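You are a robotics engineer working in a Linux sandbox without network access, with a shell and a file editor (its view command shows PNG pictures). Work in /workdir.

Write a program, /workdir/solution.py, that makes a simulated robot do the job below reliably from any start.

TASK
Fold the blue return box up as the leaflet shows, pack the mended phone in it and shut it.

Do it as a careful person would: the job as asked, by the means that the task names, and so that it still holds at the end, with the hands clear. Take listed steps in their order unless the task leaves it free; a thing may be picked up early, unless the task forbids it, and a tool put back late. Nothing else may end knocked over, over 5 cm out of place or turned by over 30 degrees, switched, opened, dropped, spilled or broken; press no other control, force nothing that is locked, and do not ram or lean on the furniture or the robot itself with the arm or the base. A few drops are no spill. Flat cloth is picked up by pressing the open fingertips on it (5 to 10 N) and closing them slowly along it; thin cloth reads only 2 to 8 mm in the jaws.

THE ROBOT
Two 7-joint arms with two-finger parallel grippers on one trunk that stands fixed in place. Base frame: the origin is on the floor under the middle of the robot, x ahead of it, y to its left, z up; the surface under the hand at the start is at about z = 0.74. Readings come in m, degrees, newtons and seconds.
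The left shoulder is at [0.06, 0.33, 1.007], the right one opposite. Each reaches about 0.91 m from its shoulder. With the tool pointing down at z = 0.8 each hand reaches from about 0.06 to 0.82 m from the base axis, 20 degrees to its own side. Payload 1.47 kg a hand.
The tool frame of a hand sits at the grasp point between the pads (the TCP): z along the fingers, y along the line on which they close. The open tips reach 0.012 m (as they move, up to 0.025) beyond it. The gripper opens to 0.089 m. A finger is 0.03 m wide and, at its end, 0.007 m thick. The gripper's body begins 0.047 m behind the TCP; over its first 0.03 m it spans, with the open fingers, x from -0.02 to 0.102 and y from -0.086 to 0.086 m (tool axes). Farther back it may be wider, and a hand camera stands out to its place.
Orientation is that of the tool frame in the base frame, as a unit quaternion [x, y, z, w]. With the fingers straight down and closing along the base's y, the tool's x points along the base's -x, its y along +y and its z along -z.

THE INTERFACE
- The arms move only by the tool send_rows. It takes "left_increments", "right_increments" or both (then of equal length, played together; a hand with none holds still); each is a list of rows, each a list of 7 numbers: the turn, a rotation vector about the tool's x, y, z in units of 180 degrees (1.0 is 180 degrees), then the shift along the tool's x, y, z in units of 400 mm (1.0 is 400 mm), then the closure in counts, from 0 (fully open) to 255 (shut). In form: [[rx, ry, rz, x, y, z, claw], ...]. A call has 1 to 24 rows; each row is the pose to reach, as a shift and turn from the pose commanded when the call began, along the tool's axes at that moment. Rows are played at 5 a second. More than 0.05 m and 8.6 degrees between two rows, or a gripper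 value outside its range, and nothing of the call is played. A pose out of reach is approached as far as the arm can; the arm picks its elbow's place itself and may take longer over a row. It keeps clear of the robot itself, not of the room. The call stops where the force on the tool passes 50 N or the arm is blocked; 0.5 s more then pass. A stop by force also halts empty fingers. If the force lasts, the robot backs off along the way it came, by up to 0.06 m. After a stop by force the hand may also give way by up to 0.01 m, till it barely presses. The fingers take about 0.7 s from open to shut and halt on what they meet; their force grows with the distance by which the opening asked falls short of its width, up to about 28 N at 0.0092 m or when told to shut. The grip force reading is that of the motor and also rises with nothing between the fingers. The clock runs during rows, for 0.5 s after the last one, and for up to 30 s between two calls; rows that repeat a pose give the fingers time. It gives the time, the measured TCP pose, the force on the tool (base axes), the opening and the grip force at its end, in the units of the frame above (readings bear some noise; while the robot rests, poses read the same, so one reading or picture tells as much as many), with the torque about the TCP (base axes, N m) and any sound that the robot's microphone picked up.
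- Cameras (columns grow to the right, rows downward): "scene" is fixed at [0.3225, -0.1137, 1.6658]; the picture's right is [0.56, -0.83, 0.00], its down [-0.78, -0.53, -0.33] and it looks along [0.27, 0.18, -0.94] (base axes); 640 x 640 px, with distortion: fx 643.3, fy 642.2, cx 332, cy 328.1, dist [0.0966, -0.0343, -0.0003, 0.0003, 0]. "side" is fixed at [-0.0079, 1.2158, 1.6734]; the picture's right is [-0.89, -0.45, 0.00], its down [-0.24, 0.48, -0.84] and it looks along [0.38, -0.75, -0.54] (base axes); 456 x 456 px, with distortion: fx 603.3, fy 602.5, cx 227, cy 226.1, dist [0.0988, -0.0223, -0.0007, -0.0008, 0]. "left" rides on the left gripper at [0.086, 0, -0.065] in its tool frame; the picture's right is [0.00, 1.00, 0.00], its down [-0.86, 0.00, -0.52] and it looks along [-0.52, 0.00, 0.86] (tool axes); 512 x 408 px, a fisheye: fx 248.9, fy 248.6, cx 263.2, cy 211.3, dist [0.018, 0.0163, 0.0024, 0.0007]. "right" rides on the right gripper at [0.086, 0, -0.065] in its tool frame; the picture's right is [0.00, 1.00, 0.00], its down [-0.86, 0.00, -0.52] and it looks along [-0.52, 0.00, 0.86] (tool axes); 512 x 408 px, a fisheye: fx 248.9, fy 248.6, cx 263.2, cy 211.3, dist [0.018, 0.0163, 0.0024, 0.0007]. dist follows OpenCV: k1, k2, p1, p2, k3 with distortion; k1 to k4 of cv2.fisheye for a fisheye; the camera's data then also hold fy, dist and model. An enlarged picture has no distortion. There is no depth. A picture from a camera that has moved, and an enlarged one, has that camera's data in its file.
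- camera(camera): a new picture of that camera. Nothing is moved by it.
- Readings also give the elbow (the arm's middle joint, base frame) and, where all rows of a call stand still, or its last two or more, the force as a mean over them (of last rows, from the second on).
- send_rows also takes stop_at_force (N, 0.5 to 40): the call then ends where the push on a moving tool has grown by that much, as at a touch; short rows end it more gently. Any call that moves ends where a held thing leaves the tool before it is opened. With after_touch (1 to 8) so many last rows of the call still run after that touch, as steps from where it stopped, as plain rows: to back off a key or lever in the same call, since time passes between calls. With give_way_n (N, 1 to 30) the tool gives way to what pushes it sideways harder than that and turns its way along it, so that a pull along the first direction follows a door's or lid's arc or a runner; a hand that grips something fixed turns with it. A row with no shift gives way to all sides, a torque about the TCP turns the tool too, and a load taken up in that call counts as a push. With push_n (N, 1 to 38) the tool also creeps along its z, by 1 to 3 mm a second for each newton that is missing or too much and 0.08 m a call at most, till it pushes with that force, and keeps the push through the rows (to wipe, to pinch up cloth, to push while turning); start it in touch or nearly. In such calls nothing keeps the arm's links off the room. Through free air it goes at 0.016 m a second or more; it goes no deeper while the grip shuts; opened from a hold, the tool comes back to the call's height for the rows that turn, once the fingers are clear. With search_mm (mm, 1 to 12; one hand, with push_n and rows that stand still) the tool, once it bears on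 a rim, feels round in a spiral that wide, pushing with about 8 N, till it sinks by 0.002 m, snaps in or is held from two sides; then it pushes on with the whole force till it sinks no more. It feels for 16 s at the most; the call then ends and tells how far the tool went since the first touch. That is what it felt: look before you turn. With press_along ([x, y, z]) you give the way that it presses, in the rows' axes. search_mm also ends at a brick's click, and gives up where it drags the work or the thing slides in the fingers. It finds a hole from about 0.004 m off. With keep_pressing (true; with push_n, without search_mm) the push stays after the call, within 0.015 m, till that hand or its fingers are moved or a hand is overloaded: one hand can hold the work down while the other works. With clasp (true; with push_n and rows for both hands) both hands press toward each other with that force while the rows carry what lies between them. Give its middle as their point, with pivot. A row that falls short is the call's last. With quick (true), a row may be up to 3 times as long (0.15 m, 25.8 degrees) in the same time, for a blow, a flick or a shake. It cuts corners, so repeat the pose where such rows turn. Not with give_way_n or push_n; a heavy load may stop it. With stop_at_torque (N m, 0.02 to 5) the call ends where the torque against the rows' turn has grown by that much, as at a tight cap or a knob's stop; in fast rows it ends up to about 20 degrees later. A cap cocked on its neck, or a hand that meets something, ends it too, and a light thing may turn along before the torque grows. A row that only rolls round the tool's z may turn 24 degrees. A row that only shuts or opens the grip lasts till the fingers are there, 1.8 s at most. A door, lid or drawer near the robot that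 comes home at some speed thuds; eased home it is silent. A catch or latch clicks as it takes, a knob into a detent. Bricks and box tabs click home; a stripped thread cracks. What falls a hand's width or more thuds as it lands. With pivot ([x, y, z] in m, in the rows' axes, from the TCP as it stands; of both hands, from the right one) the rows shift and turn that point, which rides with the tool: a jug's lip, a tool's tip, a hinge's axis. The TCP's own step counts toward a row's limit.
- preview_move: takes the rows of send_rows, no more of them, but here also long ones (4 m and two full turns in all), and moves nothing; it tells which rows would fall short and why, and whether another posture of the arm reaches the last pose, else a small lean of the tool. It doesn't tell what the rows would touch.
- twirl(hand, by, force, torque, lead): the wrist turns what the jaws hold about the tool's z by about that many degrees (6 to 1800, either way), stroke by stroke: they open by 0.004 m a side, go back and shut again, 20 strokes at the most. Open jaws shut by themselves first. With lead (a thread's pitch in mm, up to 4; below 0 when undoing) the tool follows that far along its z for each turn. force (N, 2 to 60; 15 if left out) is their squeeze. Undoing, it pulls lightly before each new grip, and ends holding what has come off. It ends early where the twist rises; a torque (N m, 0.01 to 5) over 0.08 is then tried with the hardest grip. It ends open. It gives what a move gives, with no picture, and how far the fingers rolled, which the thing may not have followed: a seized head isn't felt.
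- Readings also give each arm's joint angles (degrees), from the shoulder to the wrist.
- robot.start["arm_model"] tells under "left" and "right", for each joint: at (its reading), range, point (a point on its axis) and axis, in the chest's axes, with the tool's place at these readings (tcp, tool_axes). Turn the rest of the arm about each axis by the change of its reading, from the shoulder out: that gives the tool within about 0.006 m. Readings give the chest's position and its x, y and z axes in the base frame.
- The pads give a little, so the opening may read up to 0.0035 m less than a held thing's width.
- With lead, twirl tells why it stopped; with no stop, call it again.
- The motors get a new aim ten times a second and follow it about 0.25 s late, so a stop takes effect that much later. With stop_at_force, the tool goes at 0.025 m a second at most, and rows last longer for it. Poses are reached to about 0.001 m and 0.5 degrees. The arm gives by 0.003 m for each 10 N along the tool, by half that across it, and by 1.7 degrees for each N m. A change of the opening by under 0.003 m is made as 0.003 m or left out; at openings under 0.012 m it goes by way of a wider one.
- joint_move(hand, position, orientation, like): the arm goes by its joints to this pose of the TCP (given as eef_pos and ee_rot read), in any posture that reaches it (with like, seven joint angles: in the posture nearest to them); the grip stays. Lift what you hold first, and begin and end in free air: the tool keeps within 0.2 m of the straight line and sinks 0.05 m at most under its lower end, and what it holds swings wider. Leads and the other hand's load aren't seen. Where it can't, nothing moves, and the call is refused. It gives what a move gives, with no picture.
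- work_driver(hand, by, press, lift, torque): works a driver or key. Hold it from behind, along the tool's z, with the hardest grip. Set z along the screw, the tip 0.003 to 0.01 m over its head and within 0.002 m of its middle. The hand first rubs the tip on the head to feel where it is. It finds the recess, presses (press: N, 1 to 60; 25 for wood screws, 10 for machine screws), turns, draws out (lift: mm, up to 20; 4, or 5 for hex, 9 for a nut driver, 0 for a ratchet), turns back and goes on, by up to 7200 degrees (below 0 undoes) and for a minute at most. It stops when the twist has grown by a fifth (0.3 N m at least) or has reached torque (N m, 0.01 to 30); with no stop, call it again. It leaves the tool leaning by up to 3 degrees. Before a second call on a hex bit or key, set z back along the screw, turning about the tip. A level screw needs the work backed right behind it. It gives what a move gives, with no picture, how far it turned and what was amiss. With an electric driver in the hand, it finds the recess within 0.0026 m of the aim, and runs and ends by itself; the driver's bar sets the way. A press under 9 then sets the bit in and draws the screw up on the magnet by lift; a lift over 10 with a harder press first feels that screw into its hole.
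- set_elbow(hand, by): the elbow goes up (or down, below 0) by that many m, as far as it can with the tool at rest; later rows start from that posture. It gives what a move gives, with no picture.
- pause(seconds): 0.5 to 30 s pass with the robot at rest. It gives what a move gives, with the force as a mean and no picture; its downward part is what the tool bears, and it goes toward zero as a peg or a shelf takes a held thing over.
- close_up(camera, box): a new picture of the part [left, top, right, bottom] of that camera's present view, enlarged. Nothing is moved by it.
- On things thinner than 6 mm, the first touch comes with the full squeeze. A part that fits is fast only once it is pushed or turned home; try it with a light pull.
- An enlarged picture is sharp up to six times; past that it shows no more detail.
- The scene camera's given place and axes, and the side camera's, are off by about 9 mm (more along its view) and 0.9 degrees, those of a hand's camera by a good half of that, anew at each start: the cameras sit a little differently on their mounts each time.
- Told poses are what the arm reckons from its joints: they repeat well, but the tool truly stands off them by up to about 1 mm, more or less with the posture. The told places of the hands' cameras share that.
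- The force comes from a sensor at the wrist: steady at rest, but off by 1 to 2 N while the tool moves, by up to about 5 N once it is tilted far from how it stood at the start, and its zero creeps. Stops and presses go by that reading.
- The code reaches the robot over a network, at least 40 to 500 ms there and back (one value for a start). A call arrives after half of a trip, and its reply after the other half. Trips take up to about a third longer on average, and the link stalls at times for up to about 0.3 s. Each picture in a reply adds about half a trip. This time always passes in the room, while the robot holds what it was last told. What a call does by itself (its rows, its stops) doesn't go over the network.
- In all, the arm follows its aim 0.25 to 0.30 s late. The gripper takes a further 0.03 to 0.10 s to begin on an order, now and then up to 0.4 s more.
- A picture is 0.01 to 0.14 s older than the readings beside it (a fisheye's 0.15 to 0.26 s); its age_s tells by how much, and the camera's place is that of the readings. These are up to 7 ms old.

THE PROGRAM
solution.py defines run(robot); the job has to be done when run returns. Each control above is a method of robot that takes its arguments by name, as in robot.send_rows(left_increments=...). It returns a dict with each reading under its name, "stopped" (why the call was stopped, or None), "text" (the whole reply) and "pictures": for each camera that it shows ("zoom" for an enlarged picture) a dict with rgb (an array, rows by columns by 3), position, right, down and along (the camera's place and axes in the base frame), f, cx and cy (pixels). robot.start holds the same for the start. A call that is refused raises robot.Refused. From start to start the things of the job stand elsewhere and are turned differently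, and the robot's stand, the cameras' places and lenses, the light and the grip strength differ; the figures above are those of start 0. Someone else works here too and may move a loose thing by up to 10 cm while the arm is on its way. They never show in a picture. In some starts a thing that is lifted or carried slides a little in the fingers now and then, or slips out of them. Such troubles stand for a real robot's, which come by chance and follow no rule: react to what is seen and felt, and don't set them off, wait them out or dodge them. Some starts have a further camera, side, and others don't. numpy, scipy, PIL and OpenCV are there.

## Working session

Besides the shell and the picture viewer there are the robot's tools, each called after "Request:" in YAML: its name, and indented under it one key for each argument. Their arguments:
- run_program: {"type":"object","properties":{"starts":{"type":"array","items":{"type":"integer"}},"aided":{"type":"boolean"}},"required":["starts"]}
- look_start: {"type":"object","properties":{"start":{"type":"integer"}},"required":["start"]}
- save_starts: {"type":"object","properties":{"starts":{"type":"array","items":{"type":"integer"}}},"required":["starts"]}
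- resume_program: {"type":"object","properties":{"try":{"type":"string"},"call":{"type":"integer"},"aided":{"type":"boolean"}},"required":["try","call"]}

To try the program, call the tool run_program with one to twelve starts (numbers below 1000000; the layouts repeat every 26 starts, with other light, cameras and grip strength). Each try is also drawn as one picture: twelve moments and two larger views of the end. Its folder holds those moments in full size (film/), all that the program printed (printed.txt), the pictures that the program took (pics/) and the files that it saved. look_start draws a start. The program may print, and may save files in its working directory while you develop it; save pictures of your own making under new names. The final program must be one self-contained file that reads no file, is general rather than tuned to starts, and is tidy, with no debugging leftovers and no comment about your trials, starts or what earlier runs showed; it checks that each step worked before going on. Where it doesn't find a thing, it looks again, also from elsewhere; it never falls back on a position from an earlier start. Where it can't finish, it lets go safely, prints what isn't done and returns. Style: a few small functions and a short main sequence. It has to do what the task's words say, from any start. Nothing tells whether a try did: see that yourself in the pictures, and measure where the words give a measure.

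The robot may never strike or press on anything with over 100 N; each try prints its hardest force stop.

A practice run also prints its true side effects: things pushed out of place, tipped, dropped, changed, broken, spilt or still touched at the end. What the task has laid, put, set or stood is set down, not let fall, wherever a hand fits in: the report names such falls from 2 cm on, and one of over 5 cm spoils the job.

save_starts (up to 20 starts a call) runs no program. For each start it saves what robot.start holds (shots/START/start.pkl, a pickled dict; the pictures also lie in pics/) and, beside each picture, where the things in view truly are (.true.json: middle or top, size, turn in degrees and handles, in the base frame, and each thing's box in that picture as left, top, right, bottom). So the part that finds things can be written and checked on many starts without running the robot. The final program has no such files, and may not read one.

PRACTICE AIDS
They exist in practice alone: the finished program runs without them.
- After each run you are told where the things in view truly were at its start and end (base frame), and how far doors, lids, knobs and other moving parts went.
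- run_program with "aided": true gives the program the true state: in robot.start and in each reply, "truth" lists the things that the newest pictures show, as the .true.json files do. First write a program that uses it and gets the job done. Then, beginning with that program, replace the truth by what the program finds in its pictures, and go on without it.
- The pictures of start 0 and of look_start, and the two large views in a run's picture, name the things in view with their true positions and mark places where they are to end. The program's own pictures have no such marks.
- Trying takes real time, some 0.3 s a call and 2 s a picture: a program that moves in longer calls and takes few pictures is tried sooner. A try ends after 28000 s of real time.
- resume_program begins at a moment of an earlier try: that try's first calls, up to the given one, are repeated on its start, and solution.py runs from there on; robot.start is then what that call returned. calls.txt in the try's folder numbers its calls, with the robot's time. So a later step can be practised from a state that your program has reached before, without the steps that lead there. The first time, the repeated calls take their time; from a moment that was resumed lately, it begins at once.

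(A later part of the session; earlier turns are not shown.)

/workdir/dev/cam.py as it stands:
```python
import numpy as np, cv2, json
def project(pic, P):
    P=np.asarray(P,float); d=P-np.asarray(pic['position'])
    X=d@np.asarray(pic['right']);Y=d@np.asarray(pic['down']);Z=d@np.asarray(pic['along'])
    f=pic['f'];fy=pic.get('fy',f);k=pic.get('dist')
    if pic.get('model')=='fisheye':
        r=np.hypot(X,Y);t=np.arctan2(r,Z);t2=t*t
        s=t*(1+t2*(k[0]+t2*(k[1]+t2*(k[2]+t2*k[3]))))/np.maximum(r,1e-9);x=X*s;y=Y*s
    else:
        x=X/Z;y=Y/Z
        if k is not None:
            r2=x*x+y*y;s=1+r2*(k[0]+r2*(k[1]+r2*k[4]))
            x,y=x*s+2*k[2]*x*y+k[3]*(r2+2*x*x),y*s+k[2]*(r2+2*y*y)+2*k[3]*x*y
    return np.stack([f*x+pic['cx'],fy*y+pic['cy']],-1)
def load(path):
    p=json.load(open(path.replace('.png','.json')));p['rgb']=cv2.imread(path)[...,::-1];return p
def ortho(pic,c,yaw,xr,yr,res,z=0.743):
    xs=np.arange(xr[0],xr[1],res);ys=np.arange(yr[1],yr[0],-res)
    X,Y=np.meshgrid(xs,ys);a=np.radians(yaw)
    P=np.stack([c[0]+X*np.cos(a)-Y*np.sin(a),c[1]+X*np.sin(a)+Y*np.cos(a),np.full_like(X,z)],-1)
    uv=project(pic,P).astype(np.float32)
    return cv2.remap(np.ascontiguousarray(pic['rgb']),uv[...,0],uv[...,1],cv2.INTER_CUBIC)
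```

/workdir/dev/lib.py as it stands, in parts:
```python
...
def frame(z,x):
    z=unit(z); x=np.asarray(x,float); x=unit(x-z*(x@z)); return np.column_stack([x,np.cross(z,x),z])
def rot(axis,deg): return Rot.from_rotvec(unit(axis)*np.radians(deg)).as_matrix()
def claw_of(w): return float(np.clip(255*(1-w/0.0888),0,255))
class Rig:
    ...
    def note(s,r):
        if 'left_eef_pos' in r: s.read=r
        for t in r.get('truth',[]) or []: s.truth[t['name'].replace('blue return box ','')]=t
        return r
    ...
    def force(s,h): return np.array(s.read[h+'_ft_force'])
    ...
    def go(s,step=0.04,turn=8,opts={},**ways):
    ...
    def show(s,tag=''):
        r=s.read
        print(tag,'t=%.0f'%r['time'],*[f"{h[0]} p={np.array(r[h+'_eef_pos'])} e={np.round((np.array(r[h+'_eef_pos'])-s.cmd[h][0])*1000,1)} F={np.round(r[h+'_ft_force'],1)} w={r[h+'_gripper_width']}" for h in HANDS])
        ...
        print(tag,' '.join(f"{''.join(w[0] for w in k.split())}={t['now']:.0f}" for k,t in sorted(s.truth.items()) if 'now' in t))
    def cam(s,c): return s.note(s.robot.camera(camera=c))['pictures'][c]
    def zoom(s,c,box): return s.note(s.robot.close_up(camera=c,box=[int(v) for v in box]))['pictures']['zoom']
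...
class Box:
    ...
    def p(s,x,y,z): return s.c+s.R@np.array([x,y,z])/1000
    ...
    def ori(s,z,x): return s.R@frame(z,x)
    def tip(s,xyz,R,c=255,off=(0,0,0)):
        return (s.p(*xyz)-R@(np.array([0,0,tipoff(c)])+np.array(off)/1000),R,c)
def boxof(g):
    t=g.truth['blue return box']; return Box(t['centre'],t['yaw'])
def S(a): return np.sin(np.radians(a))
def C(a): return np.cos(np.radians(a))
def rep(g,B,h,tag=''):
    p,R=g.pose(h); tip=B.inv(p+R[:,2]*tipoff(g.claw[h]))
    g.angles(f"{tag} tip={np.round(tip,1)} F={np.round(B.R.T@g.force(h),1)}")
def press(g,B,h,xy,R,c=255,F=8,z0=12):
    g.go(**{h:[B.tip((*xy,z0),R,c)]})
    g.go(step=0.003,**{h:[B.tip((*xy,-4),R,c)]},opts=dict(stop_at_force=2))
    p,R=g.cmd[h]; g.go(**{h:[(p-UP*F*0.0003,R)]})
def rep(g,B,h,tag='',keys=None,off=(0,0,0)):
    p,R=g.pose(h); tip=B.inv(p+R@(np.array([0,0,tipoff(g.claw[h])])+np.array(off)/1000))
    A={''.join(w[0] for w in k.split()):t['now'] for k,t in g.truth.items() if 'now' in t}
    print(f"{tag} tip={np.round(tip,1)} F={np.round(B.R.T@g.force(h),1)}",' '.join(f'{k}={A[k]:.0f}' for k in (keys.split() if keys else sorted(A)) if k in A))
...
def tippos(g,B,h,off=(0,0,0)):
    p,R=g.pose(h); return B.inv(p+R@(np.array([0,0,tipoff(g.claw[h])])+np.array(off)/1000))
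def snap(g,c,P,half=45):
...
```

View /workdir/dev/v.png

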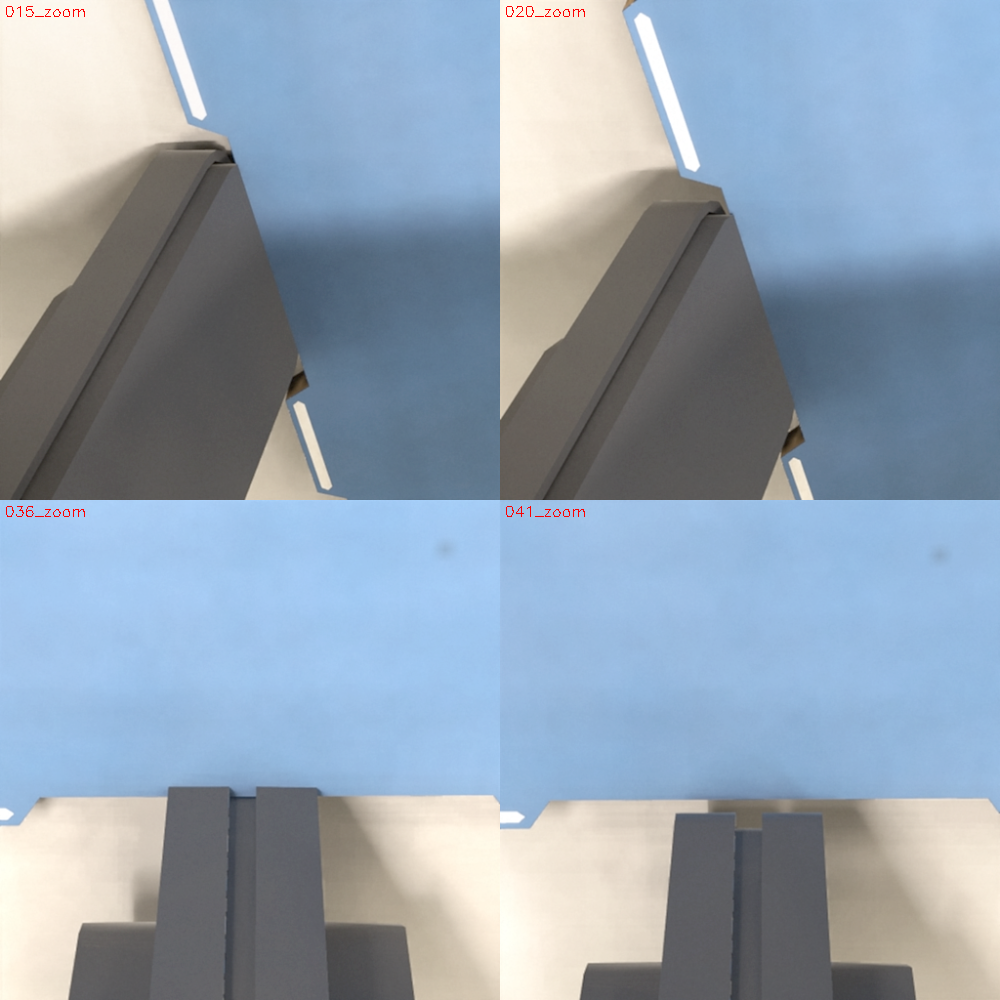

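```bash
cd /workdir; cat > dev/e3.py <<'E'
def run(robot):
    g=Rig(robot); B=boxof(g); K='rbe bw'
    RL=B.ori([S(20),0,-C(20)],[0,-1,0]); RR=B.ori([0,0,-1],[0,-1,0])
    g.go(left=[B.tip((-70,20,100),RL)],right=[B.tip((220,0,100),RR)])
    press(g,B,'left',(-70,20),RL,F=25); rep(g,B,'left','hold',K)
    w=50; c=claw_of(w/1000); RR=B.ori([-S(10),0,-C(10)],[0,-1,0]); off=(0,-w/2,0)
    T=lambda x,z:B.tip((x,79,z),RR,c,off)
    g.go(right=[T(156,60)]); g.go(right=[T(156,10)])
    g.go(step=0.003,right=[T(156,-4)],opts=dict(stop_at_force=2))
    z0=tippos(g,B,'right',off)[2]-0.3
    g.go(step=0.002,right=[T(146,z0)]); rep(g,B,'right','edge',K,off)
    r=146-95
    for a in (10,20,30,40):
        g.go(step=0.002,right=[T(95+r*C(a-5),z0+r*S(a-5)),T(95+r*C(a),z0+r*S(a))]); rep(g,B,'right',f'a{a}',K,off)
    for x in (115,100,95,85,75,65):
        g.go(step=0.004,right=[T(x,30 if x>70 else 25)]); rep(g,B,'right',f'x{x}',K,off)
        if x==115: g.go(step=0.004,right=[T(125,15)]); rep(g,B,'right',f'  back',K,off); continue
        if x>=95:
            g.go(step=0.004,right=[T(125,15)]); rep(g,B,'right',f'  back',K,off)
        else:
            g.go(step=0.004,right=[T(115,20)]); rep(g,B,'right',f'  back',K,off)
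    for i in range(3):
        g.note(robot.pause(seconds=10)); rep(g,B,'right',f'  wait',K,off)
E
cat dev/lib.py dev/e3.py > solution.py
```

```text
(no output)
```

Request:
run_program:
  starts: [6]
  aided: true

```text
start 6: the program ran to its end; ended at 81 s after 27 calls; force stops 0; side effects: return box is still touched; picture: runs/009_start6/film.png
truly, at the start (base frame, m): blue return box middle [0.458, 0.104, 0.741], turned -96.0 degrees; mended phone middle [0.56, -0.242, 0.748], turned 41.0 degrees; blue return box inside top [0.462, 0.104, 0.743], turned -96.0 degrees; blue return box left inner wall middle [0.475, 0.28, 0.741], turned to 0.0 degrees (shut 90.0, open 0.0); blue return box left wall top middle [0.473, 0.253, 0.741], turned to 0.0 degrees (shut 90.0, open 0.0); blue return box left outer wall middle [0.47, 0.226, 0.741], turned to 0.0 degrees (shut 90.0, open 0.0); blue return box left back ear middle [0.548, 0.215, 0.741], turned to 0.0 degrees (shut 90.0, open 0.0); blue return box right inner wall middle [0.44, -0.072, 0.741], turned to 0.0 degrees (shut 90.0, open 0.0); blue return box left front ear middle [0.391, 0.231, 0.741], turned to -0.0 degrees (shut 90.0, open 0.0); blue return box left lid wing middle [0.629, 0.192, 0.741], turned to 0.0 degrees (shut 90.0, open 0.0); blue return box right wall top middle [0.443, -0.045, 0.741], turned to 0.0 degrees (shut 90.0, open 0.0); blue return box right outer wall middle [0.445, -0.018, 0.741], turned to 0.0 degrees (shut 90.0, open 0.0); blue return box back wall middle [0.538, 0.096, 0.741], turned to -0.0 degrees (shut 90.0, open 0.0); blue return box right front ear middle [0.367, -0.007, 0.741], turned to -0.0 degrees (shut 90.0, open 0.0); blue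 return box right back ear middle [0.525, -0.022, 0.741], turned to 0.0 degrees (shut 90.0, open 0.0); blue return box front wall middle [0.378, 0.112, 0.741], turned to 0.0 degrees (shut 90.0, open 0.0)
truly, at the end (base frame, m): blue return box middle [0.459, 0.106, 0.741], turned -95.0 degrees; mended phone middle [0.56, -0.242, 0.748], turned 41.0 degrees; blue return box inside top [0.463, 0.106, 0.743], turned -95.0 degrees; blue return box right back ear middle [0.526, -0.02, 0.748], turned to 14.6 degrees (shut 90.0, open 0.0); blue return box left outer wall middle [0.47, 0.228, 0.741], turned to 0.0 degrees (shut 90.0, open 0.0); blue return box left back ear middle [0.549, 0.217, 0.742], turned to 0.0 degrees (shut 90.0, open 0.0); blue return box left wall top middle [0.473, 0.255, 0.742], turned to -0.0 degrees (shut 90.0, open 0.0); blue return box right outer wall middle [0.447, -0.016, 0.742], turned to 0.0 degrees (shut 90.0, open 0.0); blue return box right lid wing middle [0.609, -0.013, 0.742], turned to 0.0 degrees (shut 90.0, open 0.0); blue return box back wall middle [0.539, 0.098, 0.741], turned to 0.0 degrees (shut 90.0, open 0.0); blue return box right wall top middle [0.444, -0.043, 0.742], turned to -0.0 degrees (shut 90.0, open 0.0); blue return box left inner wall middle [0.476, 0.282, 0.742], turned to -0.0 degrees (shut 90.0, open 0.0); blue return box left front ear middle [0.391, 0.232, 0.742], turned to 0.0 degrees (shut 90.0, open 0.0); blue return box right inner wall middle [0.442, -0.07, 0.742], turned to -0.0 degrees (shut 90.0, open 0.0); blue return box front wall middle [0.379, 0.114, 0.742], turned to 0.0 degrees (shut 90.0, open 0.0); blue return box lid middle [0.617, 0.091, 0.742], turned to -0.0 degrees (shut 90.0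, open 0.0)
truly, parts that move: blue return box left inner wall turns from 90 (shut) to 0 (open) degrees: 0 at the start, 0 to 0 on the way, -0 at the end; blue return box left wall top turns from 90 (shut) to 0 (open) degrees: 0 at the start, 0 to 0 on the way, -0 at the end; blue return box left outer wall turns from 90 (shut) to 0 (open) degrees: 0 at the start, 0 to 0 on the way, 0 at the end; blue return box left back ear turns from 90 (shut) to 0 (open) degrees: 0 at the start, 0 to 0 on the way, 0 at the end; blue return box right inner wall turns from 90 (shut) to 0 (open) degrees: 0 at the start, 0 to 0 on the way, -0 at the end; blue return box left front ear turns from 90 (shut) to 0 (open) degrees: -0 at the start, -0 to -0 on the way, 0 at the end; blue return box left lid wing turns from 90 (shut) to 0 (open) degrees: 0 at the start, 0 to 0 on the way, 0 at the end; blue return box right wall top turns from 90 (shut) to 0 (open) degrees: 0 at the start, 0 to 0 on the way, -0 at the end
hold tip=[-69.9  20.3   3.2] F=[-2.8 -4.6 14.7] rbe=0 bw=0
edge tip=[147.1  79.6   1.2] F=[ 3.2 -0.1  2.6] rbe=-0 bw=0
a10 tip=[145.4  79.7   9.5] F=[ 2.4  0.7 -0.1] rbe=9 bw=0
a20 tip=[142.9  79.5  18.6] F=[2.4 1.2 0.2] rbe=19 bw=0
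a30 tip=[139.2  79.7  26.2] F=[2.5 0.8 0.3] rbe=28 bw=0
a40 tip=[134.   79.6  34.4] F=[2.3 0.3 0.7] rbe=39 bw=0
x115 tip=[114.1  79.   30.2] F=[-0.2 -0.   0.1] rbe=15 bw=0
  back tip=[124.8  79.3  14.8] F=[0.3 0.1 0. ] rbe=15 bw=0
x100 tip=[99.9 78.8 30. ] F=[ 0.4  0.2 -0.2] rbe=15 bw=0
  back tip=[123.9  79.6  14.6] F=[-0.4  0.3  0. ] rbe=15 bw=0
x95 tip=[94.8 79.7 30.1] F=[-0.2  0.6 -0.4] rbe=15 bw=0
  back tip=[124.1  79.4  14.8] F=[ 0.4  0.  -0.4] rbe=15 bw=0
x85 tip=[84.1 79.3 29.7] F=[ 0.2  0.  -0.1] rbe=15 bw=0
  back tip=[114.3  79.2  20.5] F=[0.3 0.3 0. ] rbe=15 bw=0
x75 tip=[74.2 78.8 30.6] F=[0.3 0.5 0. ] rbe=15 bw=0
  back tip=[114.4  79.3  20.3] F=[ 0.1  0.2 -0.6] rbe=15 bw=0
x65 tip=[64.  80.1 25.4] F=[ 0.5  0.7 -0.2] rbe=15 bw=0
  back tip=[114.   79.2  19.6] F=[ 0.1  0.2 -0.2] rbe=15 bw=0
  wait tip=[114.2  79.3  19.6] F=[-0.1  0.1 -0.1] rbe=15 bw=0
  wait tip=[114.1  79.3  19.6] F=[-0.1  0.3  0. ] rbe=15 bw=0
  wait tip=[114.1  79.3  19.6] F=[-0.1 -0.   0. ] rbe=15 bw=0
```

```bash
cd /workdir; cat > dev/e3.py <<'E'
def run(robot):
    g=Rig(robot); B=boxof(g); K='rbe bw'
    RL=B.ori([S(20),0,-C(20)],[0,-1,0]); RR=B.ori([0,0,-1],[0,-1,0])
    g.go(left=[B.tip((-70,20,100),RL)],right=[B.tip((220,0,100),RR)])
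    press(g,B,'left',(-70,20),RL,F=25); rep(g,B,'left','hold',K)
    w=70; c=claw_of(w/1000); RR=B.ori([-S(10),0,-C(10)],[0,-1,0]); off=(0,-w/2,0)
    T=lambda x,z:B.tip((x,79,z),RR,c,off)
    g.go(right=[T(156,60)]); g.go(right=[T(156,10)])
    g.go(step=0.003,right=[T(156,-4)],opts=dict(stop_at_force=2))
    z0=tippos(g,B,'right',off)[2]-0.3
    g.go(step=0.002,right=[T(146,z0)]); rep(g,B,'right','edge',K,off)
    r=146-95
    g.go(step=0.002,right=[T(95+r*C(a),z0+r*S(a)) for a in range(5,36,5)]); rep(g,B,'right',f'lift',K,off)
    g.go(step=0.005,right=[T(155,25),T(155,2)]); rep(g,B,'right',f'free',K,off)
    g.go(step=0.004,right=[T(146,2),T(140,12),T(132,20),T(120,25)]); rep(g,B,'right',f'under',K,off)
    snap(g,'right',B.p(120,79,25),90)
    for x,z in ((110,25),(97,25),(90,25),(83,25),(75,22),(70,16),(65,10)):
        g.go(step=0.004,right=[T(x,z)]); rep(g,B,'right',f'x{x}',K,off)
        g.go(step=0.008,right=[T(130,15)]); rep(g,B,'right',f'  back',K,off)
E
cat dev/lib.py dev/e3.py > solution.py
```

```text
(no output)
```

Request:
run_program:
  starts: [6]
  aided: true

```text
start 6: the program ran to its end; ended at 57 s after 26 calls; force stops 0; side effects: return box is still touched; picture: runs/010_start6/film.png
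truly, at the start (base frame, m): blue return box middle [0.458, 0.104, 0.741], turned -96.0 degrees; mended phone middle [0.56, -0.242, 0.748], turned 41.0 degrees; blue return box inside top [0.462, 0.104, 0.743], turned -96.0 degrees; blue return box left inner wall middle [0.475, 0.28, 0.741], turned to 0.0 degrees (shut 90.0, open 0.0); blue return box left wall top middle [0.473, 0.253, 0.741], turned to 0.0 degrees (shut 90.0, open 0.0); blue return box left outer wall middle [0.47, 0.226, 0.741], turned to 0.0 degrees (shut 90.0, open 0.0); blue return box left back ear middle [0.548, 0.215, 0.741], turned to 0.0 degrees (shut 90.0, open 0.0); blue return box right inner wall middle [0.44, -0.072, 0.741], turned to 0.0 degrees (shut 90.0, open 0.0); blue return box left front ear middle [0.391, 0.231, 0.741], turned to -0.0 degrees (shut 90.0, open 0.0); blue return box left lid wing middle [0.629, 0.192, 0.741], turned to 0.0 degrees (shut 90.0, open 0.0); blue return box right wall top middle [0.443, -0.045, 0.741], turned to 0.0 degrees (shut 90.0, open 0.0); blue return box right outer wall middle [0.445, -0.018, 0.741], turned to 0.0 degrees (shut 90.0, open 0.0); blue return box back wall middle [0.538, 0.096, 0.741], turned to -0.0 degrees (shut 90.0, open 0.0); blue return box right front ear middle [0.367, -0.007, 0.741], turned to -0.0 degrees (shut 90.0, open 0.0); blue return box right back ear middle [0.525, -0.022, 0.741], turned to 0.0 degrees (shut 90.0, open 0.0); blue return box front wall middle [0.378, 0.112, 0.741], turned to 0.0 degrees (shut 90.0, open 0.0)
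truly, at the end (base frame, m): blue return box middle [0.462, 0.119, 0.741], turned -92.0 degrees; mended phone middle [0.56, -0.242, 0.748], turned 41.0 degrees; blue return box inside top [0.466, 0.119, 0.743], turned -92.0 degrees; blue return box right back ear middle [0.537, 0.014, 0.765], turned to 73.3 degrees (shut 90.0, open 0.0); blue return box left outer wall middle [0.467, 0.242, 0.742], turned to 0.0 degrees (shut 90.0, open 0.0); blue return box right outer wall middle [0.457, -0.003, 0.742], turned to 0.0 degrees (shut 90.0, open 0.0); blue return box left back ear middle [0.546, 0.235, 0.742], turned to 0.0 degrees (shut 90.0, open 0.0); blue return box right wall top middle [0.455, -0.03, 0.742], turned to -0.0 degrees (shut 90.0, open 0.0); blue return box back wall middle [0.542, 0.116, 0.741], turned to 0.0 degrees (shut 90.0, open 0.0); blue return box left wall top middle [0.468, 0.269, 0.742], turned to -0.0 degrees (shut 90.0, open 0.0); blue return box right inner wall middle [0.454, -0.057, 0.742], turned to -0.0 degrees (shut 90.0, open 0.0); blue return box right lid wing middle [0.618, 0.009, 0.742], turned to 0.0 degrees (shut 90.0, open 0.0); blue return box left front ear middle [0.388, 0.242, 0.742], turned to 0.0 degrees (shut 90.0, open 0.0); blue return box left inner wall middle [0.469, 0.296, 0.742], turned to -0.0 degrees (shut 90.0, open 0.0); blue return box front wall middle [0.382, 0.123, 0.742], turned to 0.0 degrees (shut 90.0, open 0.0); blue return box left lid wing middle [0.627, 0.217, 0.742], turned to 0.0 degrees (shut 90.0, open 0.0)
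truly, parts that move: blue return box left inner wall turns from 90 (shut) to 0 (open) degrees: 0 at the start, 0 to 0 on the way, -0 at the end; blue return box left wall top turns from 90 (shut) to 0 (open) degrees: 0 at the start, 0 to 0 on the way, -0 at the end; blue return box left outer wall turns from 90 (shut) to 0 (open) degrees: 0 at the start, 0 to 0.1 on the way, 0 at the end; blue return box left back ear turns from 90 (shut) to 0 (open) degrees: 0 at the start, 0 to 0 on the way, 0 at the end; blue return box right inner wall turns from 90 (shut) to 0 (open) degrees: 0 at the start, 0 to 0 on the way, -0 at the end; blue return box left front ear turns from 90 (shut) to 0 (open) degrees: -0 at the start, -0 to -0 on the way, 0 at the end; blue return box left lid wing turns from 90 (shut) to 0 (open) degrees: 0 at the start, 0 to 0 on the way, 0 at the end; blue return box right wall top turns from 90 (shut) to 0 (open) degrees: 0 at the start, 0 to 0 on the way, -0 at the end
hold tip=[-69.8  20.3   3.2] F=[-3.3 -4.9 15.6] rbe=0 bw=0
edge tip=[147.   79.6   1.3] F=[2.8 0.6 1.3] rbe=0 bw=0
lift tip=[136.9  79.4  30.7] F=[2.2 0.6 0.6] rbe=34 bw=0
free tip=[154.3  79.4   1.8] F=[ 0.3 -0.3  0.3] rbe=11 bw=0
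under tip=[119.4  79.   24.8] F=[1.5 0.3 0.7] rbe=44 bw=0
x110 tip=[110.2  79.2  25.2] F=[ 0.9 -0.1  0.5] rbe=56 bw=0
  back tip=[129.6  78.6  14.6] F=[ 0.4  0.1 -0.3] rbe=26 bw=0
x97 tip=[96.8 79.3 24.6] F=[ 0.9 -0.  -0.7] rbe=69 bw=0
  back tip=[129.9  79.   15. ] F=[0.3 0.1 0. ] rbe=32 bw=0
x90 tip=[89.3 79.  25. ] F=[ 0.6  0.5 -0.3] rbe=77 bw=0
  back tip=[129.5  78.8  14.6] F=[-0.2 -0.1  0.1] rbe=37 bw=0
x83 tip=[82.7 79.2 24.6] F=[ 1.3  0.5 -0.6] rbe=89 bw=-0
  back tip=[129.4  79.5  14.8] F=[ 0.5  0.8 -0.1] rbe=43 bw=0
x75 tip=[75.  79.4 21.7] F=[ 1.4 -0.1 -0.5] rbe=108 bw=0
  back tip=[129.9  79.2  14.3] F=[ 0.2 -0.2  0. ] rbe=53 bw=0
x70 tip=[70.  79.8 15.4] F=[2.3 0.6 0. ] rbe=124 bw=0
  back tip=[129.7  78.9  14.4] F=[ 0.3  0.2 -0.2] rbe=62 bw=0
x65 tip=[65.3 79.2 10.4] F=[2.4 0.9 0.7] rbe=146 bw=0
  back tip=[129.6  79.   15. ] F=[ 0.2  0.  -0.4] rbe=73 bw=0
```

```bash
cd /workdir; cat > dev/room.py <<'E'
import sys; sys.path.insert(0,'dev')
from cam import *
import pickle
I=[]
for i in range(26):
    s=pickle.load(open(f'shots/{i}/start.pkl','rb'))
    p=s['pictures']['scene']
    o=ortho(p,(0,0),-90,(-.6,.8),(0,1.15),0.005,z=0.74)[...,::-1].copy()
    for y in (-.6,-.3,0,.3): cv2.line(o,(int((-y+.6)/.005),0),(int((-y+.6)/.005),229),(0,255,255) if y else (0,255,0),1)
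    for x in (.3,.6,.9): cv2.line(o,(0,int((1.15-x)/.005)),(279,int((1.15-x)/.005)),(0,255,255),1)
    cv2.putText(o,str(i),(4,20),0,0.7,(0,0,255),2); I.append(o[:230,:280])
    if s['left_ee_rot']!=[0,1,0,0] or s['right_ee_rot']!=[0,1,0,0]: print(i,s['left_ee_rot'],s['right_ee_rot'])
while len(I)%6: I.append(np.zeros_like(I[0]))
cv2.imwrite('dev/v.png',np.vstack([np.hstack(I[i:i+6]) for i in range(0,len(I),6)]))
E
python3 dev/room.py
```

```text
2 [-0.001, 1.0, 0.0, 0.0] [0.0, 1.0, 0.0, 0.0]
3 [0.0, 1.0, 0.001, -0.001] [0.0, 1.0, 0.0, 0.0]
4 [0.0, 1.0, 0.0, 0.0] [0.001, 1.0, 0.001, 0.001]
5 [0.0, 1.0, 0.0, 0.0] [-0.001, 1.0, -0.001, 0.0]
6 [0.0, 1.0, 0.0, 0.0] [0.001, 1.0, 0.0, 0.0]
7 [-0.001, 1.0, 0.0, 0.0] [0.0, 1.0, 0.0, 0.0]
8 [0.0, 1.0, 0.0, 0.0] [0.001, 1.0, 0.0, 0.001]
9 [-0.001, 1.0, -0.001, 0.0] [0.0, 1.0, 0.0, 0.0]
10 [0.0, 1.0, 0.0, -0.001] [0.0, 1.0, 0.0, 0.0]
12 [-0.001, 1.0, 0.0, 0.0] [0.0, 1.0, 0.0, 0.001]
13 [0.0, 1.0, 0.001, -0.001] [-0.001, 1.0, 0.0, 0.0]
14 [0.0, 1.0, 0.0, 0.0] [0.0, 1.0, 0.0, 0.001]
15 [0.0, 1.0, 0.0, 0.0] [-0.001, 1.0, 0.0, 0.001]
18 [0.0, 1.0, 0.001, -0.001] [-0.002, 1.0, -0.001, -0.003]
19 [0.001, 1.0, 0.0, 0.001] [0.0, 1.0, 0.0, 0.0]
20 [0.0, 1.0, 0.0, 0.0] [-0.001, 1.0, 0.0, 0.0]
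21 [0.0, 1.0, 0.0, 0.0] [0.0, 1.0, -0.001, 0.001]
22 [0.0, 1.0, 0.0, 0.001] [0.0, 1.0, 0.0, 0.0]
25 [-0.002, 1.0, -0.001, 0.0] [0.001, 1.0, 0.0, 0.0]
```

View /workdir/dev/v.png

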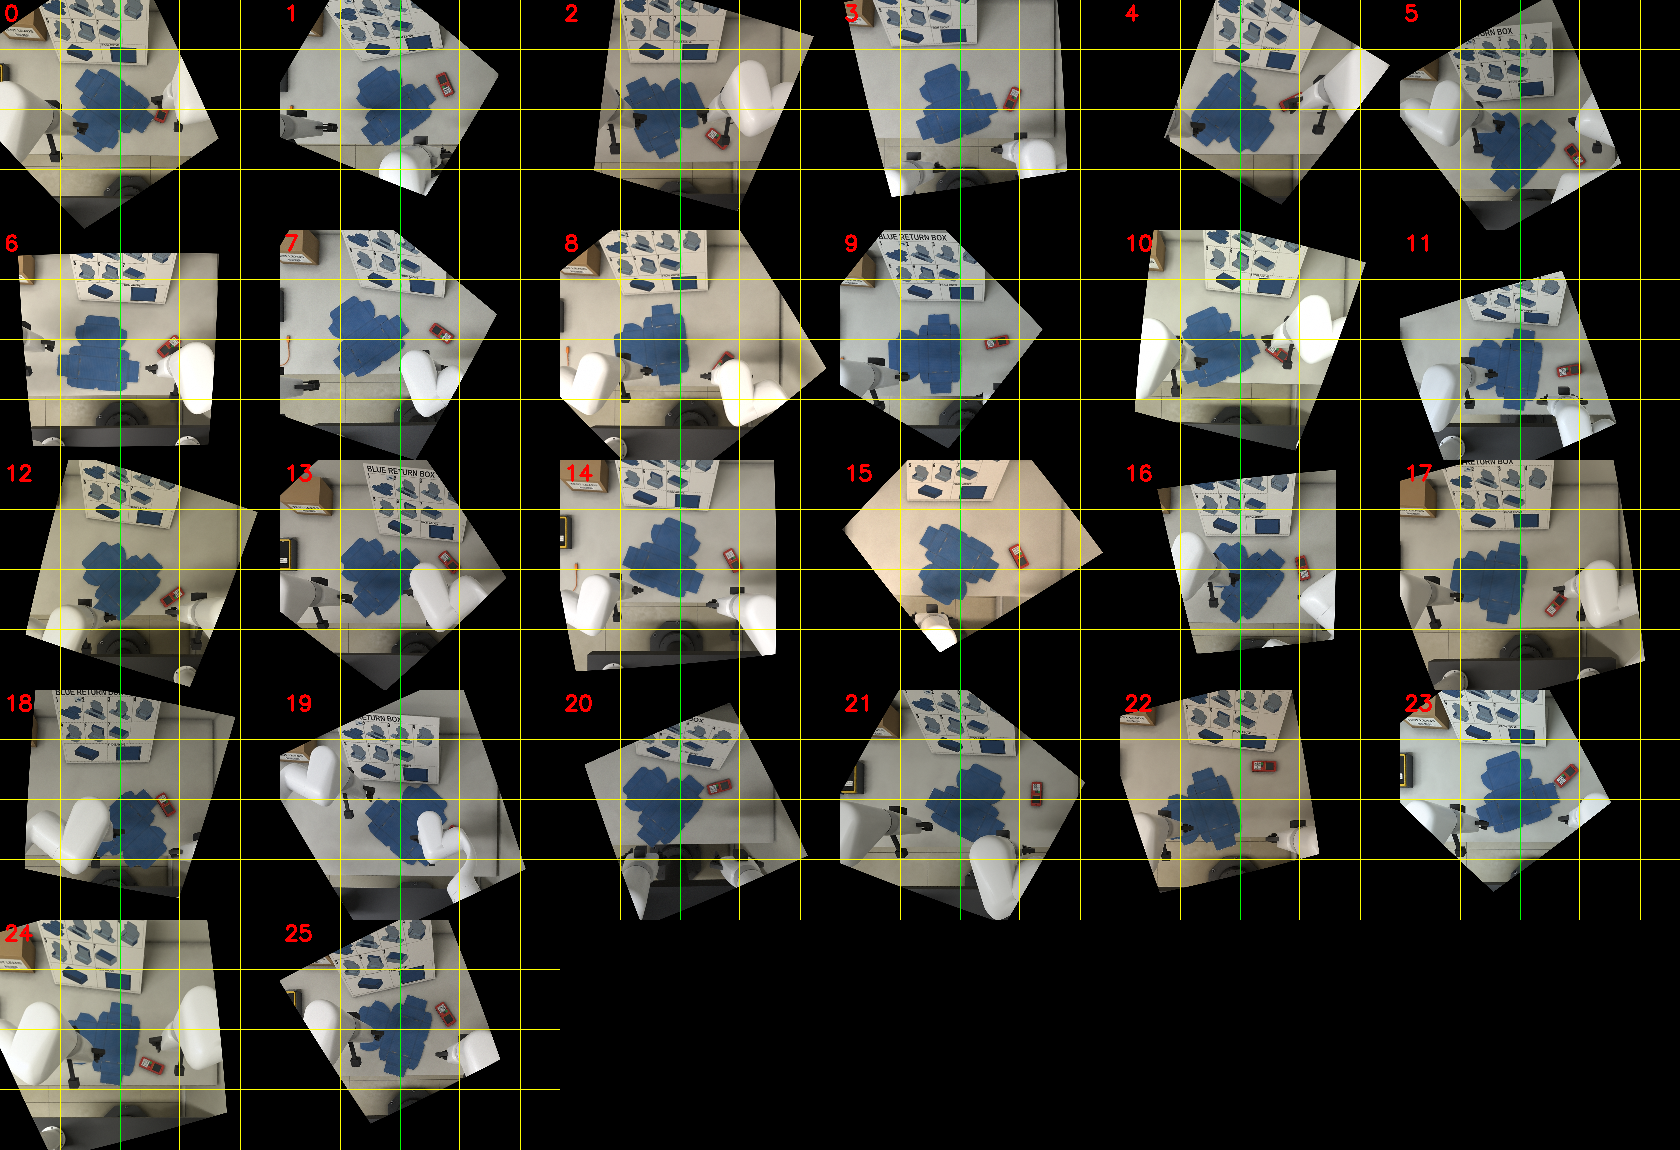

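```bash
cd /workdir; cat >> dev/lib.py <<'E'
def down(psi): return frame([0,0,-1],[C(psi),S(psi),0])
def heading(g,h):
    x=g.cmd[h][1]; z=x[:,2]; ax=np.cross(z,[0,0,-1.]); n=np.linalg.norm(ax)
    x=(rot(ax,np.degrees(np.arctan2(n,-z[2])))@x if n>1e-6 else x)[:,0]
    a=np.degrees(np.arctan2(x[1],x[0]))
    if h=='left' and a>165: a-=360
    if h=='right' and a<-165: a+=360
    return a
def swing(g,h,p,psi):
    a=heading(g,h); p0=g.cmd[h][0]; n=max(1,int(abs(psi-a)/45)+1)
    return [(p0+(np.array(p)-p0)*k/n,down(a+(psi-a)*k/n)) for k in range(1,n+1)]
def bx(g):
    t=g.truth['blue return box']; return f"box {t['centre']} {t['yaw']} tilt {t['tilt']} el {g.read['left_elbow']} {g.read['right_elbow']}"
E
cat > dev/e4.py <<'E'
def run(robot):
    g=Rig(robot); B=boxof(g); K='fw rfe lfe'
    g.go(left=swing(g,'left',B.p(-170,0,150),84),right=swing(g,'right',B.p(100,-60,150),-96)); g.show(); print(g.read['left_joint angles'],g.read['right_joint angles'],bx(g))
    RL=B.ori([0,0,-1],[-1,0,0])
    press(g,B,'left',(-172,0),RL,c=claw_of(0.075),F=25); rep(g,B,'left','hold',K)
    w=60; c=claw_of(w/1000); RR=B.ori([0,S(10),-C(10)],[1,0,0]); off=(0,w/2,0)
    T=lambda y,z:B.tip((35,-y,z),RR,c,off)
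    g.go(right=[T(112,60)]); g.go(right=[T(112,10)])
    g.go(step=0.003,right=[T(112,-4)],opts=dict(stop_at_force=2))
    z0=tippos(g,B,'right',off)[2]-0.3
    g.go(step=0.002,right=[T(101.5,z0)]); rep(g,B,'right','edge',K,off)
    r=101.5-56.4
    g.go(step=0.002,right=[T(56.4+r*C(a),z0+r*S(a)) for a in range(5,36,5)]); rep(g,B,'right',f'lift',K,off);print(bx(g))
    g.go(step=0.005,right=[T(110,25),T(110,2)]); rep(g,B,'right',f'free',K,off)
    g.go(step=0.004,right=[T(102,2),T(97,12),T(90,20),T(80,25)]); rep(g,B,'right',f'under',K,off);print(bx(g))
    for x,z,t in ((58,30,0),(58,30,20),(35,25,0),(25,12,0),(22,8,0),(22,5,0),(22,5,10)):
        g.go(step=0.004,right=[T(58,30),T(x,z)]); 
        if t: g.note(robot.pause(seconds=t))
        rep(g,B,'right',f'x{x}',K,off)
        g.go(step=0.008,right=[T(58,30),T(90,15)]); rep(g,B,'right',f'  back',K,off);print(bx(g))
E
cat dev/lib.py dev/e4.py > solution.py
```

```text
(no output)
```

Request:
run_program:
  starts: [6]
  aided: true

```text
start 6: the program ran to its end; ended at 103 s after 28 calls; force stops 0; side effects: return box left inner is still touched; picture: runs/011_start6/film.png
truly, at the start (base frame, m): blue return box middle [0.458, 0.104, 0.741], turned -96.0 degrees; mended phone middle [0.56, -0.242, 0.748], turned 41.0 degrees; blue return box inside top [0.462, 0.104, 0.743], turned -96.0 degrees; blue return box left inner wall middle [0.475, 0.28, 0.741], turned to 0.0 degrees (shut 90.0, open 0.0); blue return box left wall top middle [0.473, 0.253, 0.741], turned to 0.0 degrees (shut 90.0, open 0.0); blue return box left outer wall middle [0.47, 0.226, 0.741], turned to 0.0 degrees (shut 90.0, open 0.0); blue return box left back ear middle [0.548, 0.215, 0.741], turned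 to 0.0 degrees (shut 90.0, open 0.0); blue return box right inner wall middle [0.44, -0.072, 0.741], turned to 0.0 degrees (shut 90.0, open 0.0); blue return box left front ear middle [0.391, 0.231, 0.741], turned to -0.0 degrees (shut 90.0, open 0.0); blue return box left lid wing middle [0.629, 0.192, 0.741], turned to 0.0 degrees (shut 90.0, open 0.0); blue return box right wall top middle [0.443, -0.045, 0.741], turned to 0.0 degrees (shut 90.0, open 0.0); blue return box right outer wall middle [0.445, -0.018, 0.741], turned to 0.0 degrees (shut 90.0, open 0.0); blue return box back wall middle [0.538, 0.096, 0.741], turned to -0.0 degrees (shut 90.0, open 0.0); blue return box right front ear middle [0.367, -0.007, 0.741], turned to -0.0 degrees (shut 90.0, open 0.0); blue return box right back ear middle [0.525, -0.022, 0.741], turned to 0.0 degrees (shut 90.0, open 0.0); blue return box front wall middle [0.378, 0.112, 0.741], turned to 0.0 degrees (shut 90.0, open 0.0)
truly, at the end (base frame, m): blue return box middle [0.459, 0.104, 0.742], turned -95.0 degrees; mended phone middle [0.56, -0.242, 0.748], turned 41.0 degrees; blue return box inside top [0.463, 0.103, 0.743], turned -95.0 degrees; blue return box left inner wall middle [0.475, 0.28, 0.741], turned to 0.1 degrees (shut 90.0, open 0.0); blue return box left wall top middle [0.473, 0.253, 0.741], turned to -0.1 degrees (shut 90.0, open 0.0); blue return box left outer wall middle [0.47, 0.226, 0.742], turned to -0.0 degrees (shut 90.0, open 0.0); blue return box front wall middle [0.379, 0.111, 0.742], turned to 0.0 degrees (shut 90.0, open 0.0); blue return box left back ear middle [0.549, 0.216, 0.741], turned to 0.0 degrees (shut 90.0, open 0.0); blue return box right front ear middle [0.37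, -0.008, 0.742], turned to -0.0 degrees (shut 90.0, open 0.0); blue return box left front ear middle [0.391, 0.23, 0.742], turned to -0.0 degrees (shut 90.0, open 0.0); blue return box right outer wall middle [0.448, -0.018, 0.742], turned to -0.0 degrees (shut 90.0, open 0.0); blue return box right wall top middle [0.446, -0.046, 0.742], turned to -0.0 degrees (shut 90.0, open 0.0); blue return box back wall middle [0.54, 0.096, 0.741], turned to 0.0 degrees (shut 90.0, open 0.0); blue return box right inner wall middle [0.443, -0.072, 0.742], turned to 0.0 degrees (shut 90.0, open 0.0); blue return box left lid wing middle [0.629, 0.193, 0.741], turned to 0.0 degrees (shut 90.0, open 0.0); blue return box right back ear middle [0.528, -0.022, 0.742], turned to 0.0 degrees (shut 90.0, open 0.0)
truly, parts that move: blue return box left inner wall turns from 90 (shut) to 0 (open) degrees: 0 at the start, 0 to 0.2 on the way, 0.1 at the end; blue return box left wall top turns from 90 (shut) to 0 (open) degrees: 0 at the start, -0.2 to 0 on the way, -0.1 at the end; blue return box left outer wall turns from 90 (shut) to 0 (open) degrees: 0 at the start, -0.1 to 0 on the way, -0 at the end; blue return box left back ear turns from 90 (shut) to 0 (open) degrees: 0 at the start, 0 to 0 on the way, 0 at the end; blue return box right inner wall turns from 90 (shut) to 0 (open) degrees: 0 at the start, 0 to 0 on the way, 0 at the end; blue return box left front ear turns from 90 (shut) to 0 (open) degrees: -0 at the start, -0 to -0 on the way, -0 at the end; blue return box left lid wing turns from 90 (shut) to 0 (open) degrees: 0 at the start, 0 to 0 on the way, 0 at the end; blue return box right wall top turns from 90 (shut) to 0 (open) degrees: 0 at the start, 0 to 0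 on the way, -0 at the end
 t=8 l p=[0.4755 0.2731 0.8896] e=[-0.3  0.  -0.4] F=[0.2 0.  0.2] w=0.0887 r p=[0.3873 0.0111 0.8899] e=[-0.6  0.3 -0.1] F=[-0.1  0.   0. ] w=0.0887
[-117.8, 6.0, 126.2, 134.4, -6.5, 49.4, 96.9] [33.8, 6.0, 12.7, 123.3, -2.0, 50.8, 143.8] box [0.458, 0.104, 0.741] -96.0 tilt 0 el [0.0979, 0.349, 1.302] [0.1211, -0.2749, 1.2931]
hold tip=[-171.4    1.     2.5] F=[ 1.2 -4.6 16.4] fw=0 rfe=0 lfe=-0
edge tip=[  35.4 -102.3    1. ] F=[ 1.3 -1.5  0.6] fw=-0 rfe=0 lfe=0
lift tip=[ 34.6 -93.4  26.9] F=[-0.1  0.2 -0.3] fw=0 rfe=0 lfe=0
box [0.459, 0.104, 0.742] -95.0 tilt 0 el [0.1711, 0.243, 1.2691] [0.1689, -0.214, 1.2578]
free tip=[  34.9 -110.4    1.9] F=[ 0.   0.5 -0.2] fw=0 rfe=0 lfe=0
under tip=[ 35.4 -80.   25.2] F=[0.1 0.4 0. ] fw=0 rfe=0 lfe=-0
box [0.459, 0.104, 0.742] -95.0 tilt 0 el [0.1711, 0.243, 1.2691] [0.175, -0.2121, 1.255]
x58 tip=[ 35.3 -58.5  30.1] F=[ 0.   0.5 -0.2] fw=0 rfe=0 lfe=-0
  back tip=[ 35.  -89.9  15.6] F=[ 0.1  0.1 -0.1] fw=0 rfe=0 lfe=-0
box [0.459, 0.104, 0.742] -95.0 tilt 0 el [0.1711, 0.243, 1.2691] [0.174, -0.208, 1.254]
x58 tip=[ 35.6 -58.3  29.9] F=[-0.1  0.1 -0.5] fw=0 rfe=0 lfe=-0
  back tip=[ 34.6 -89.9  14.9] F=[-0.2  0.1 -0.3] fw=0 rfe=0 lfe=-0
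box [0.459, 0.104, 0.742] -95.0 tilt 0 el [0.17, 0.2431, 1.269] [0.173, -0.2069, 1.2529]
x35 tip=[ 35.5 -34.7  25.4] F=[-0.1  0.3 -0.1] fw=0 rfe=0 lfe=-0
  back tip=[ 35.2 -90.   15.4] F=[ 0.1  0.  -0.1] fw=0 rfe=0 lfe=-0
box [0.459, 0.104, 0.742] -95.0 tilt 0 el [0.17, 0.2431, 1.2691] [0.175, -0.2089, 1.253]
x25 tip=[ 35.  -24.8  12.4] F=[-0.   0.3 -0.2] fw=0 rfe=-0 lfe=-0
  back tip=[ 35.3 -90.   15. ] F=[-0.   0.1  0. ] fw=0 rfe=-0 lfe=-0
box [0.459, 0.104, 0.742] -95.0 tilt 0 el [0.17, 0.2431, 1.2691] [0.1728, -0.2081, 1.2538]
x22 tip=[ 35.  -21.7   8.3] F=[-0.2 -0.1 -0.2] fw=0 rfe=-0 lfe=-0
  back tip=[ 34.9 -90.2  15.2] F=[-0.1  0.3 -0.4] fw=0 rfe=-0 lfe=-0
box [0.459, 0.104, 0.742] -95.0 tilt 0 el [0.17, 0.2431, 1.2691] [0.1749, -0.2091, 1.2528]
x22 tip=[ 35.1 -22.2   5.3] F=[ 0.2  0.1 -0.2] fw=0 rfe=-0 lfe=-0
  back tip=[ 35.1 -90.2  14.8] F=[ 0.1  0.  -0.2] fw=0 rfe=-0 lfe=-0
box [0.459, 0.104, 0.742] -95.0 tilt 0 el [0.17, 0.2431, 1.2691] [0.1731, -0.2071, 1.2529]
x22 tip=[ 35.5 -22.1   4.9] F=[-0.1  0.4  0.1] fw=0 rfe=-0 lfe=-0
  back tip=[ 34.9 -89.9  15.2] F=[-0.5 -0.2  0.3] fw=0 rfe=-0 lfe=-0
box [0.459, 0.104, 0.742] -95.0 tilt 0 el [0.17, 0.2431, 1.2691] [0.1749, -0.2089, 1.253]
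```

```bash
cd /workdir; cat > dev/e4.py <<'E'
def run(robot):
    g=Rig(robot); B=boxof(g); K='fw rfe lfe'
    g.go(left=swing(g,'left',B.p(-120,50,150),84),right=swing(g,'right',B.p(100,-60,150),-96))
    RL=B.ori([S(10),0,-C(10)],[-1,0,0])
    press(g,B,'left',(-75,50),RL,c=claw_of(0.07),F=30,z0=15); rep(g,B,'left','hold',K)
    w=50; c=claw_of(w/1000); RR=B.ori([0,S(10),-C(10)],[1,0,0]); off=(0,w/2,0)
    T=lambda y,z:B.tip((50,-y,z),RR,c,off)
    g.go(right=[T(112,60)]); g.go(right=[T(112,10)])
    g.go(step=0.003,right=[T(112,-4)],opts=dict(stop_at_force=2))
    z0=tippos(g,B,'right',off)[2]-0.2
    y=105
    while y>94:
        g.go(step=0.002,right=[T(y,z0)]); rep(g,B,'right',f'edge{y}',K,off)
        if -(B.R.T@g.force('right'))[1]>4.5: break
        y-=1.5
    r=y-56.4
    for A in (10,20,35):
        g.go(step=0.002,right=[T(56.4+r*C(a),z0+r*S(a)) for a in (A-5,A)]); rep(g,B,'right',f'lift',K,off)
    print(bx(g))
    g.go(step=0.005,right=[T(110,25),T(110,2)]); rep(g,B,'right',f'free',K,off)
    g.go(step=0.004,right=[T(102,2),T(97,12),T(90,20),T(80,25)]); rep(g,B,'right',f'under',K,off);print(bx(g))
    for x,z,t in ((58,30,0),(58,30,20),(35,25,0),(25,12,0),(22,8,0),(22,5,0),(22,5,10)):
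        g.go(step=0.004,right=[T(58,30),T(x,z)]); 
        if t: g.note(robot.pause(seconds=t))
        rep(g,B,'right',f'x{x}',K,off)
        g.go(step=0.008,right=[T(58,30),T(90,15)]); rep(g,B,'right',f'  back',K,off)
    print(bx(g))
E
cat dev/lib.py dev/e4.py > solution.py
```

```text
(no output)
```

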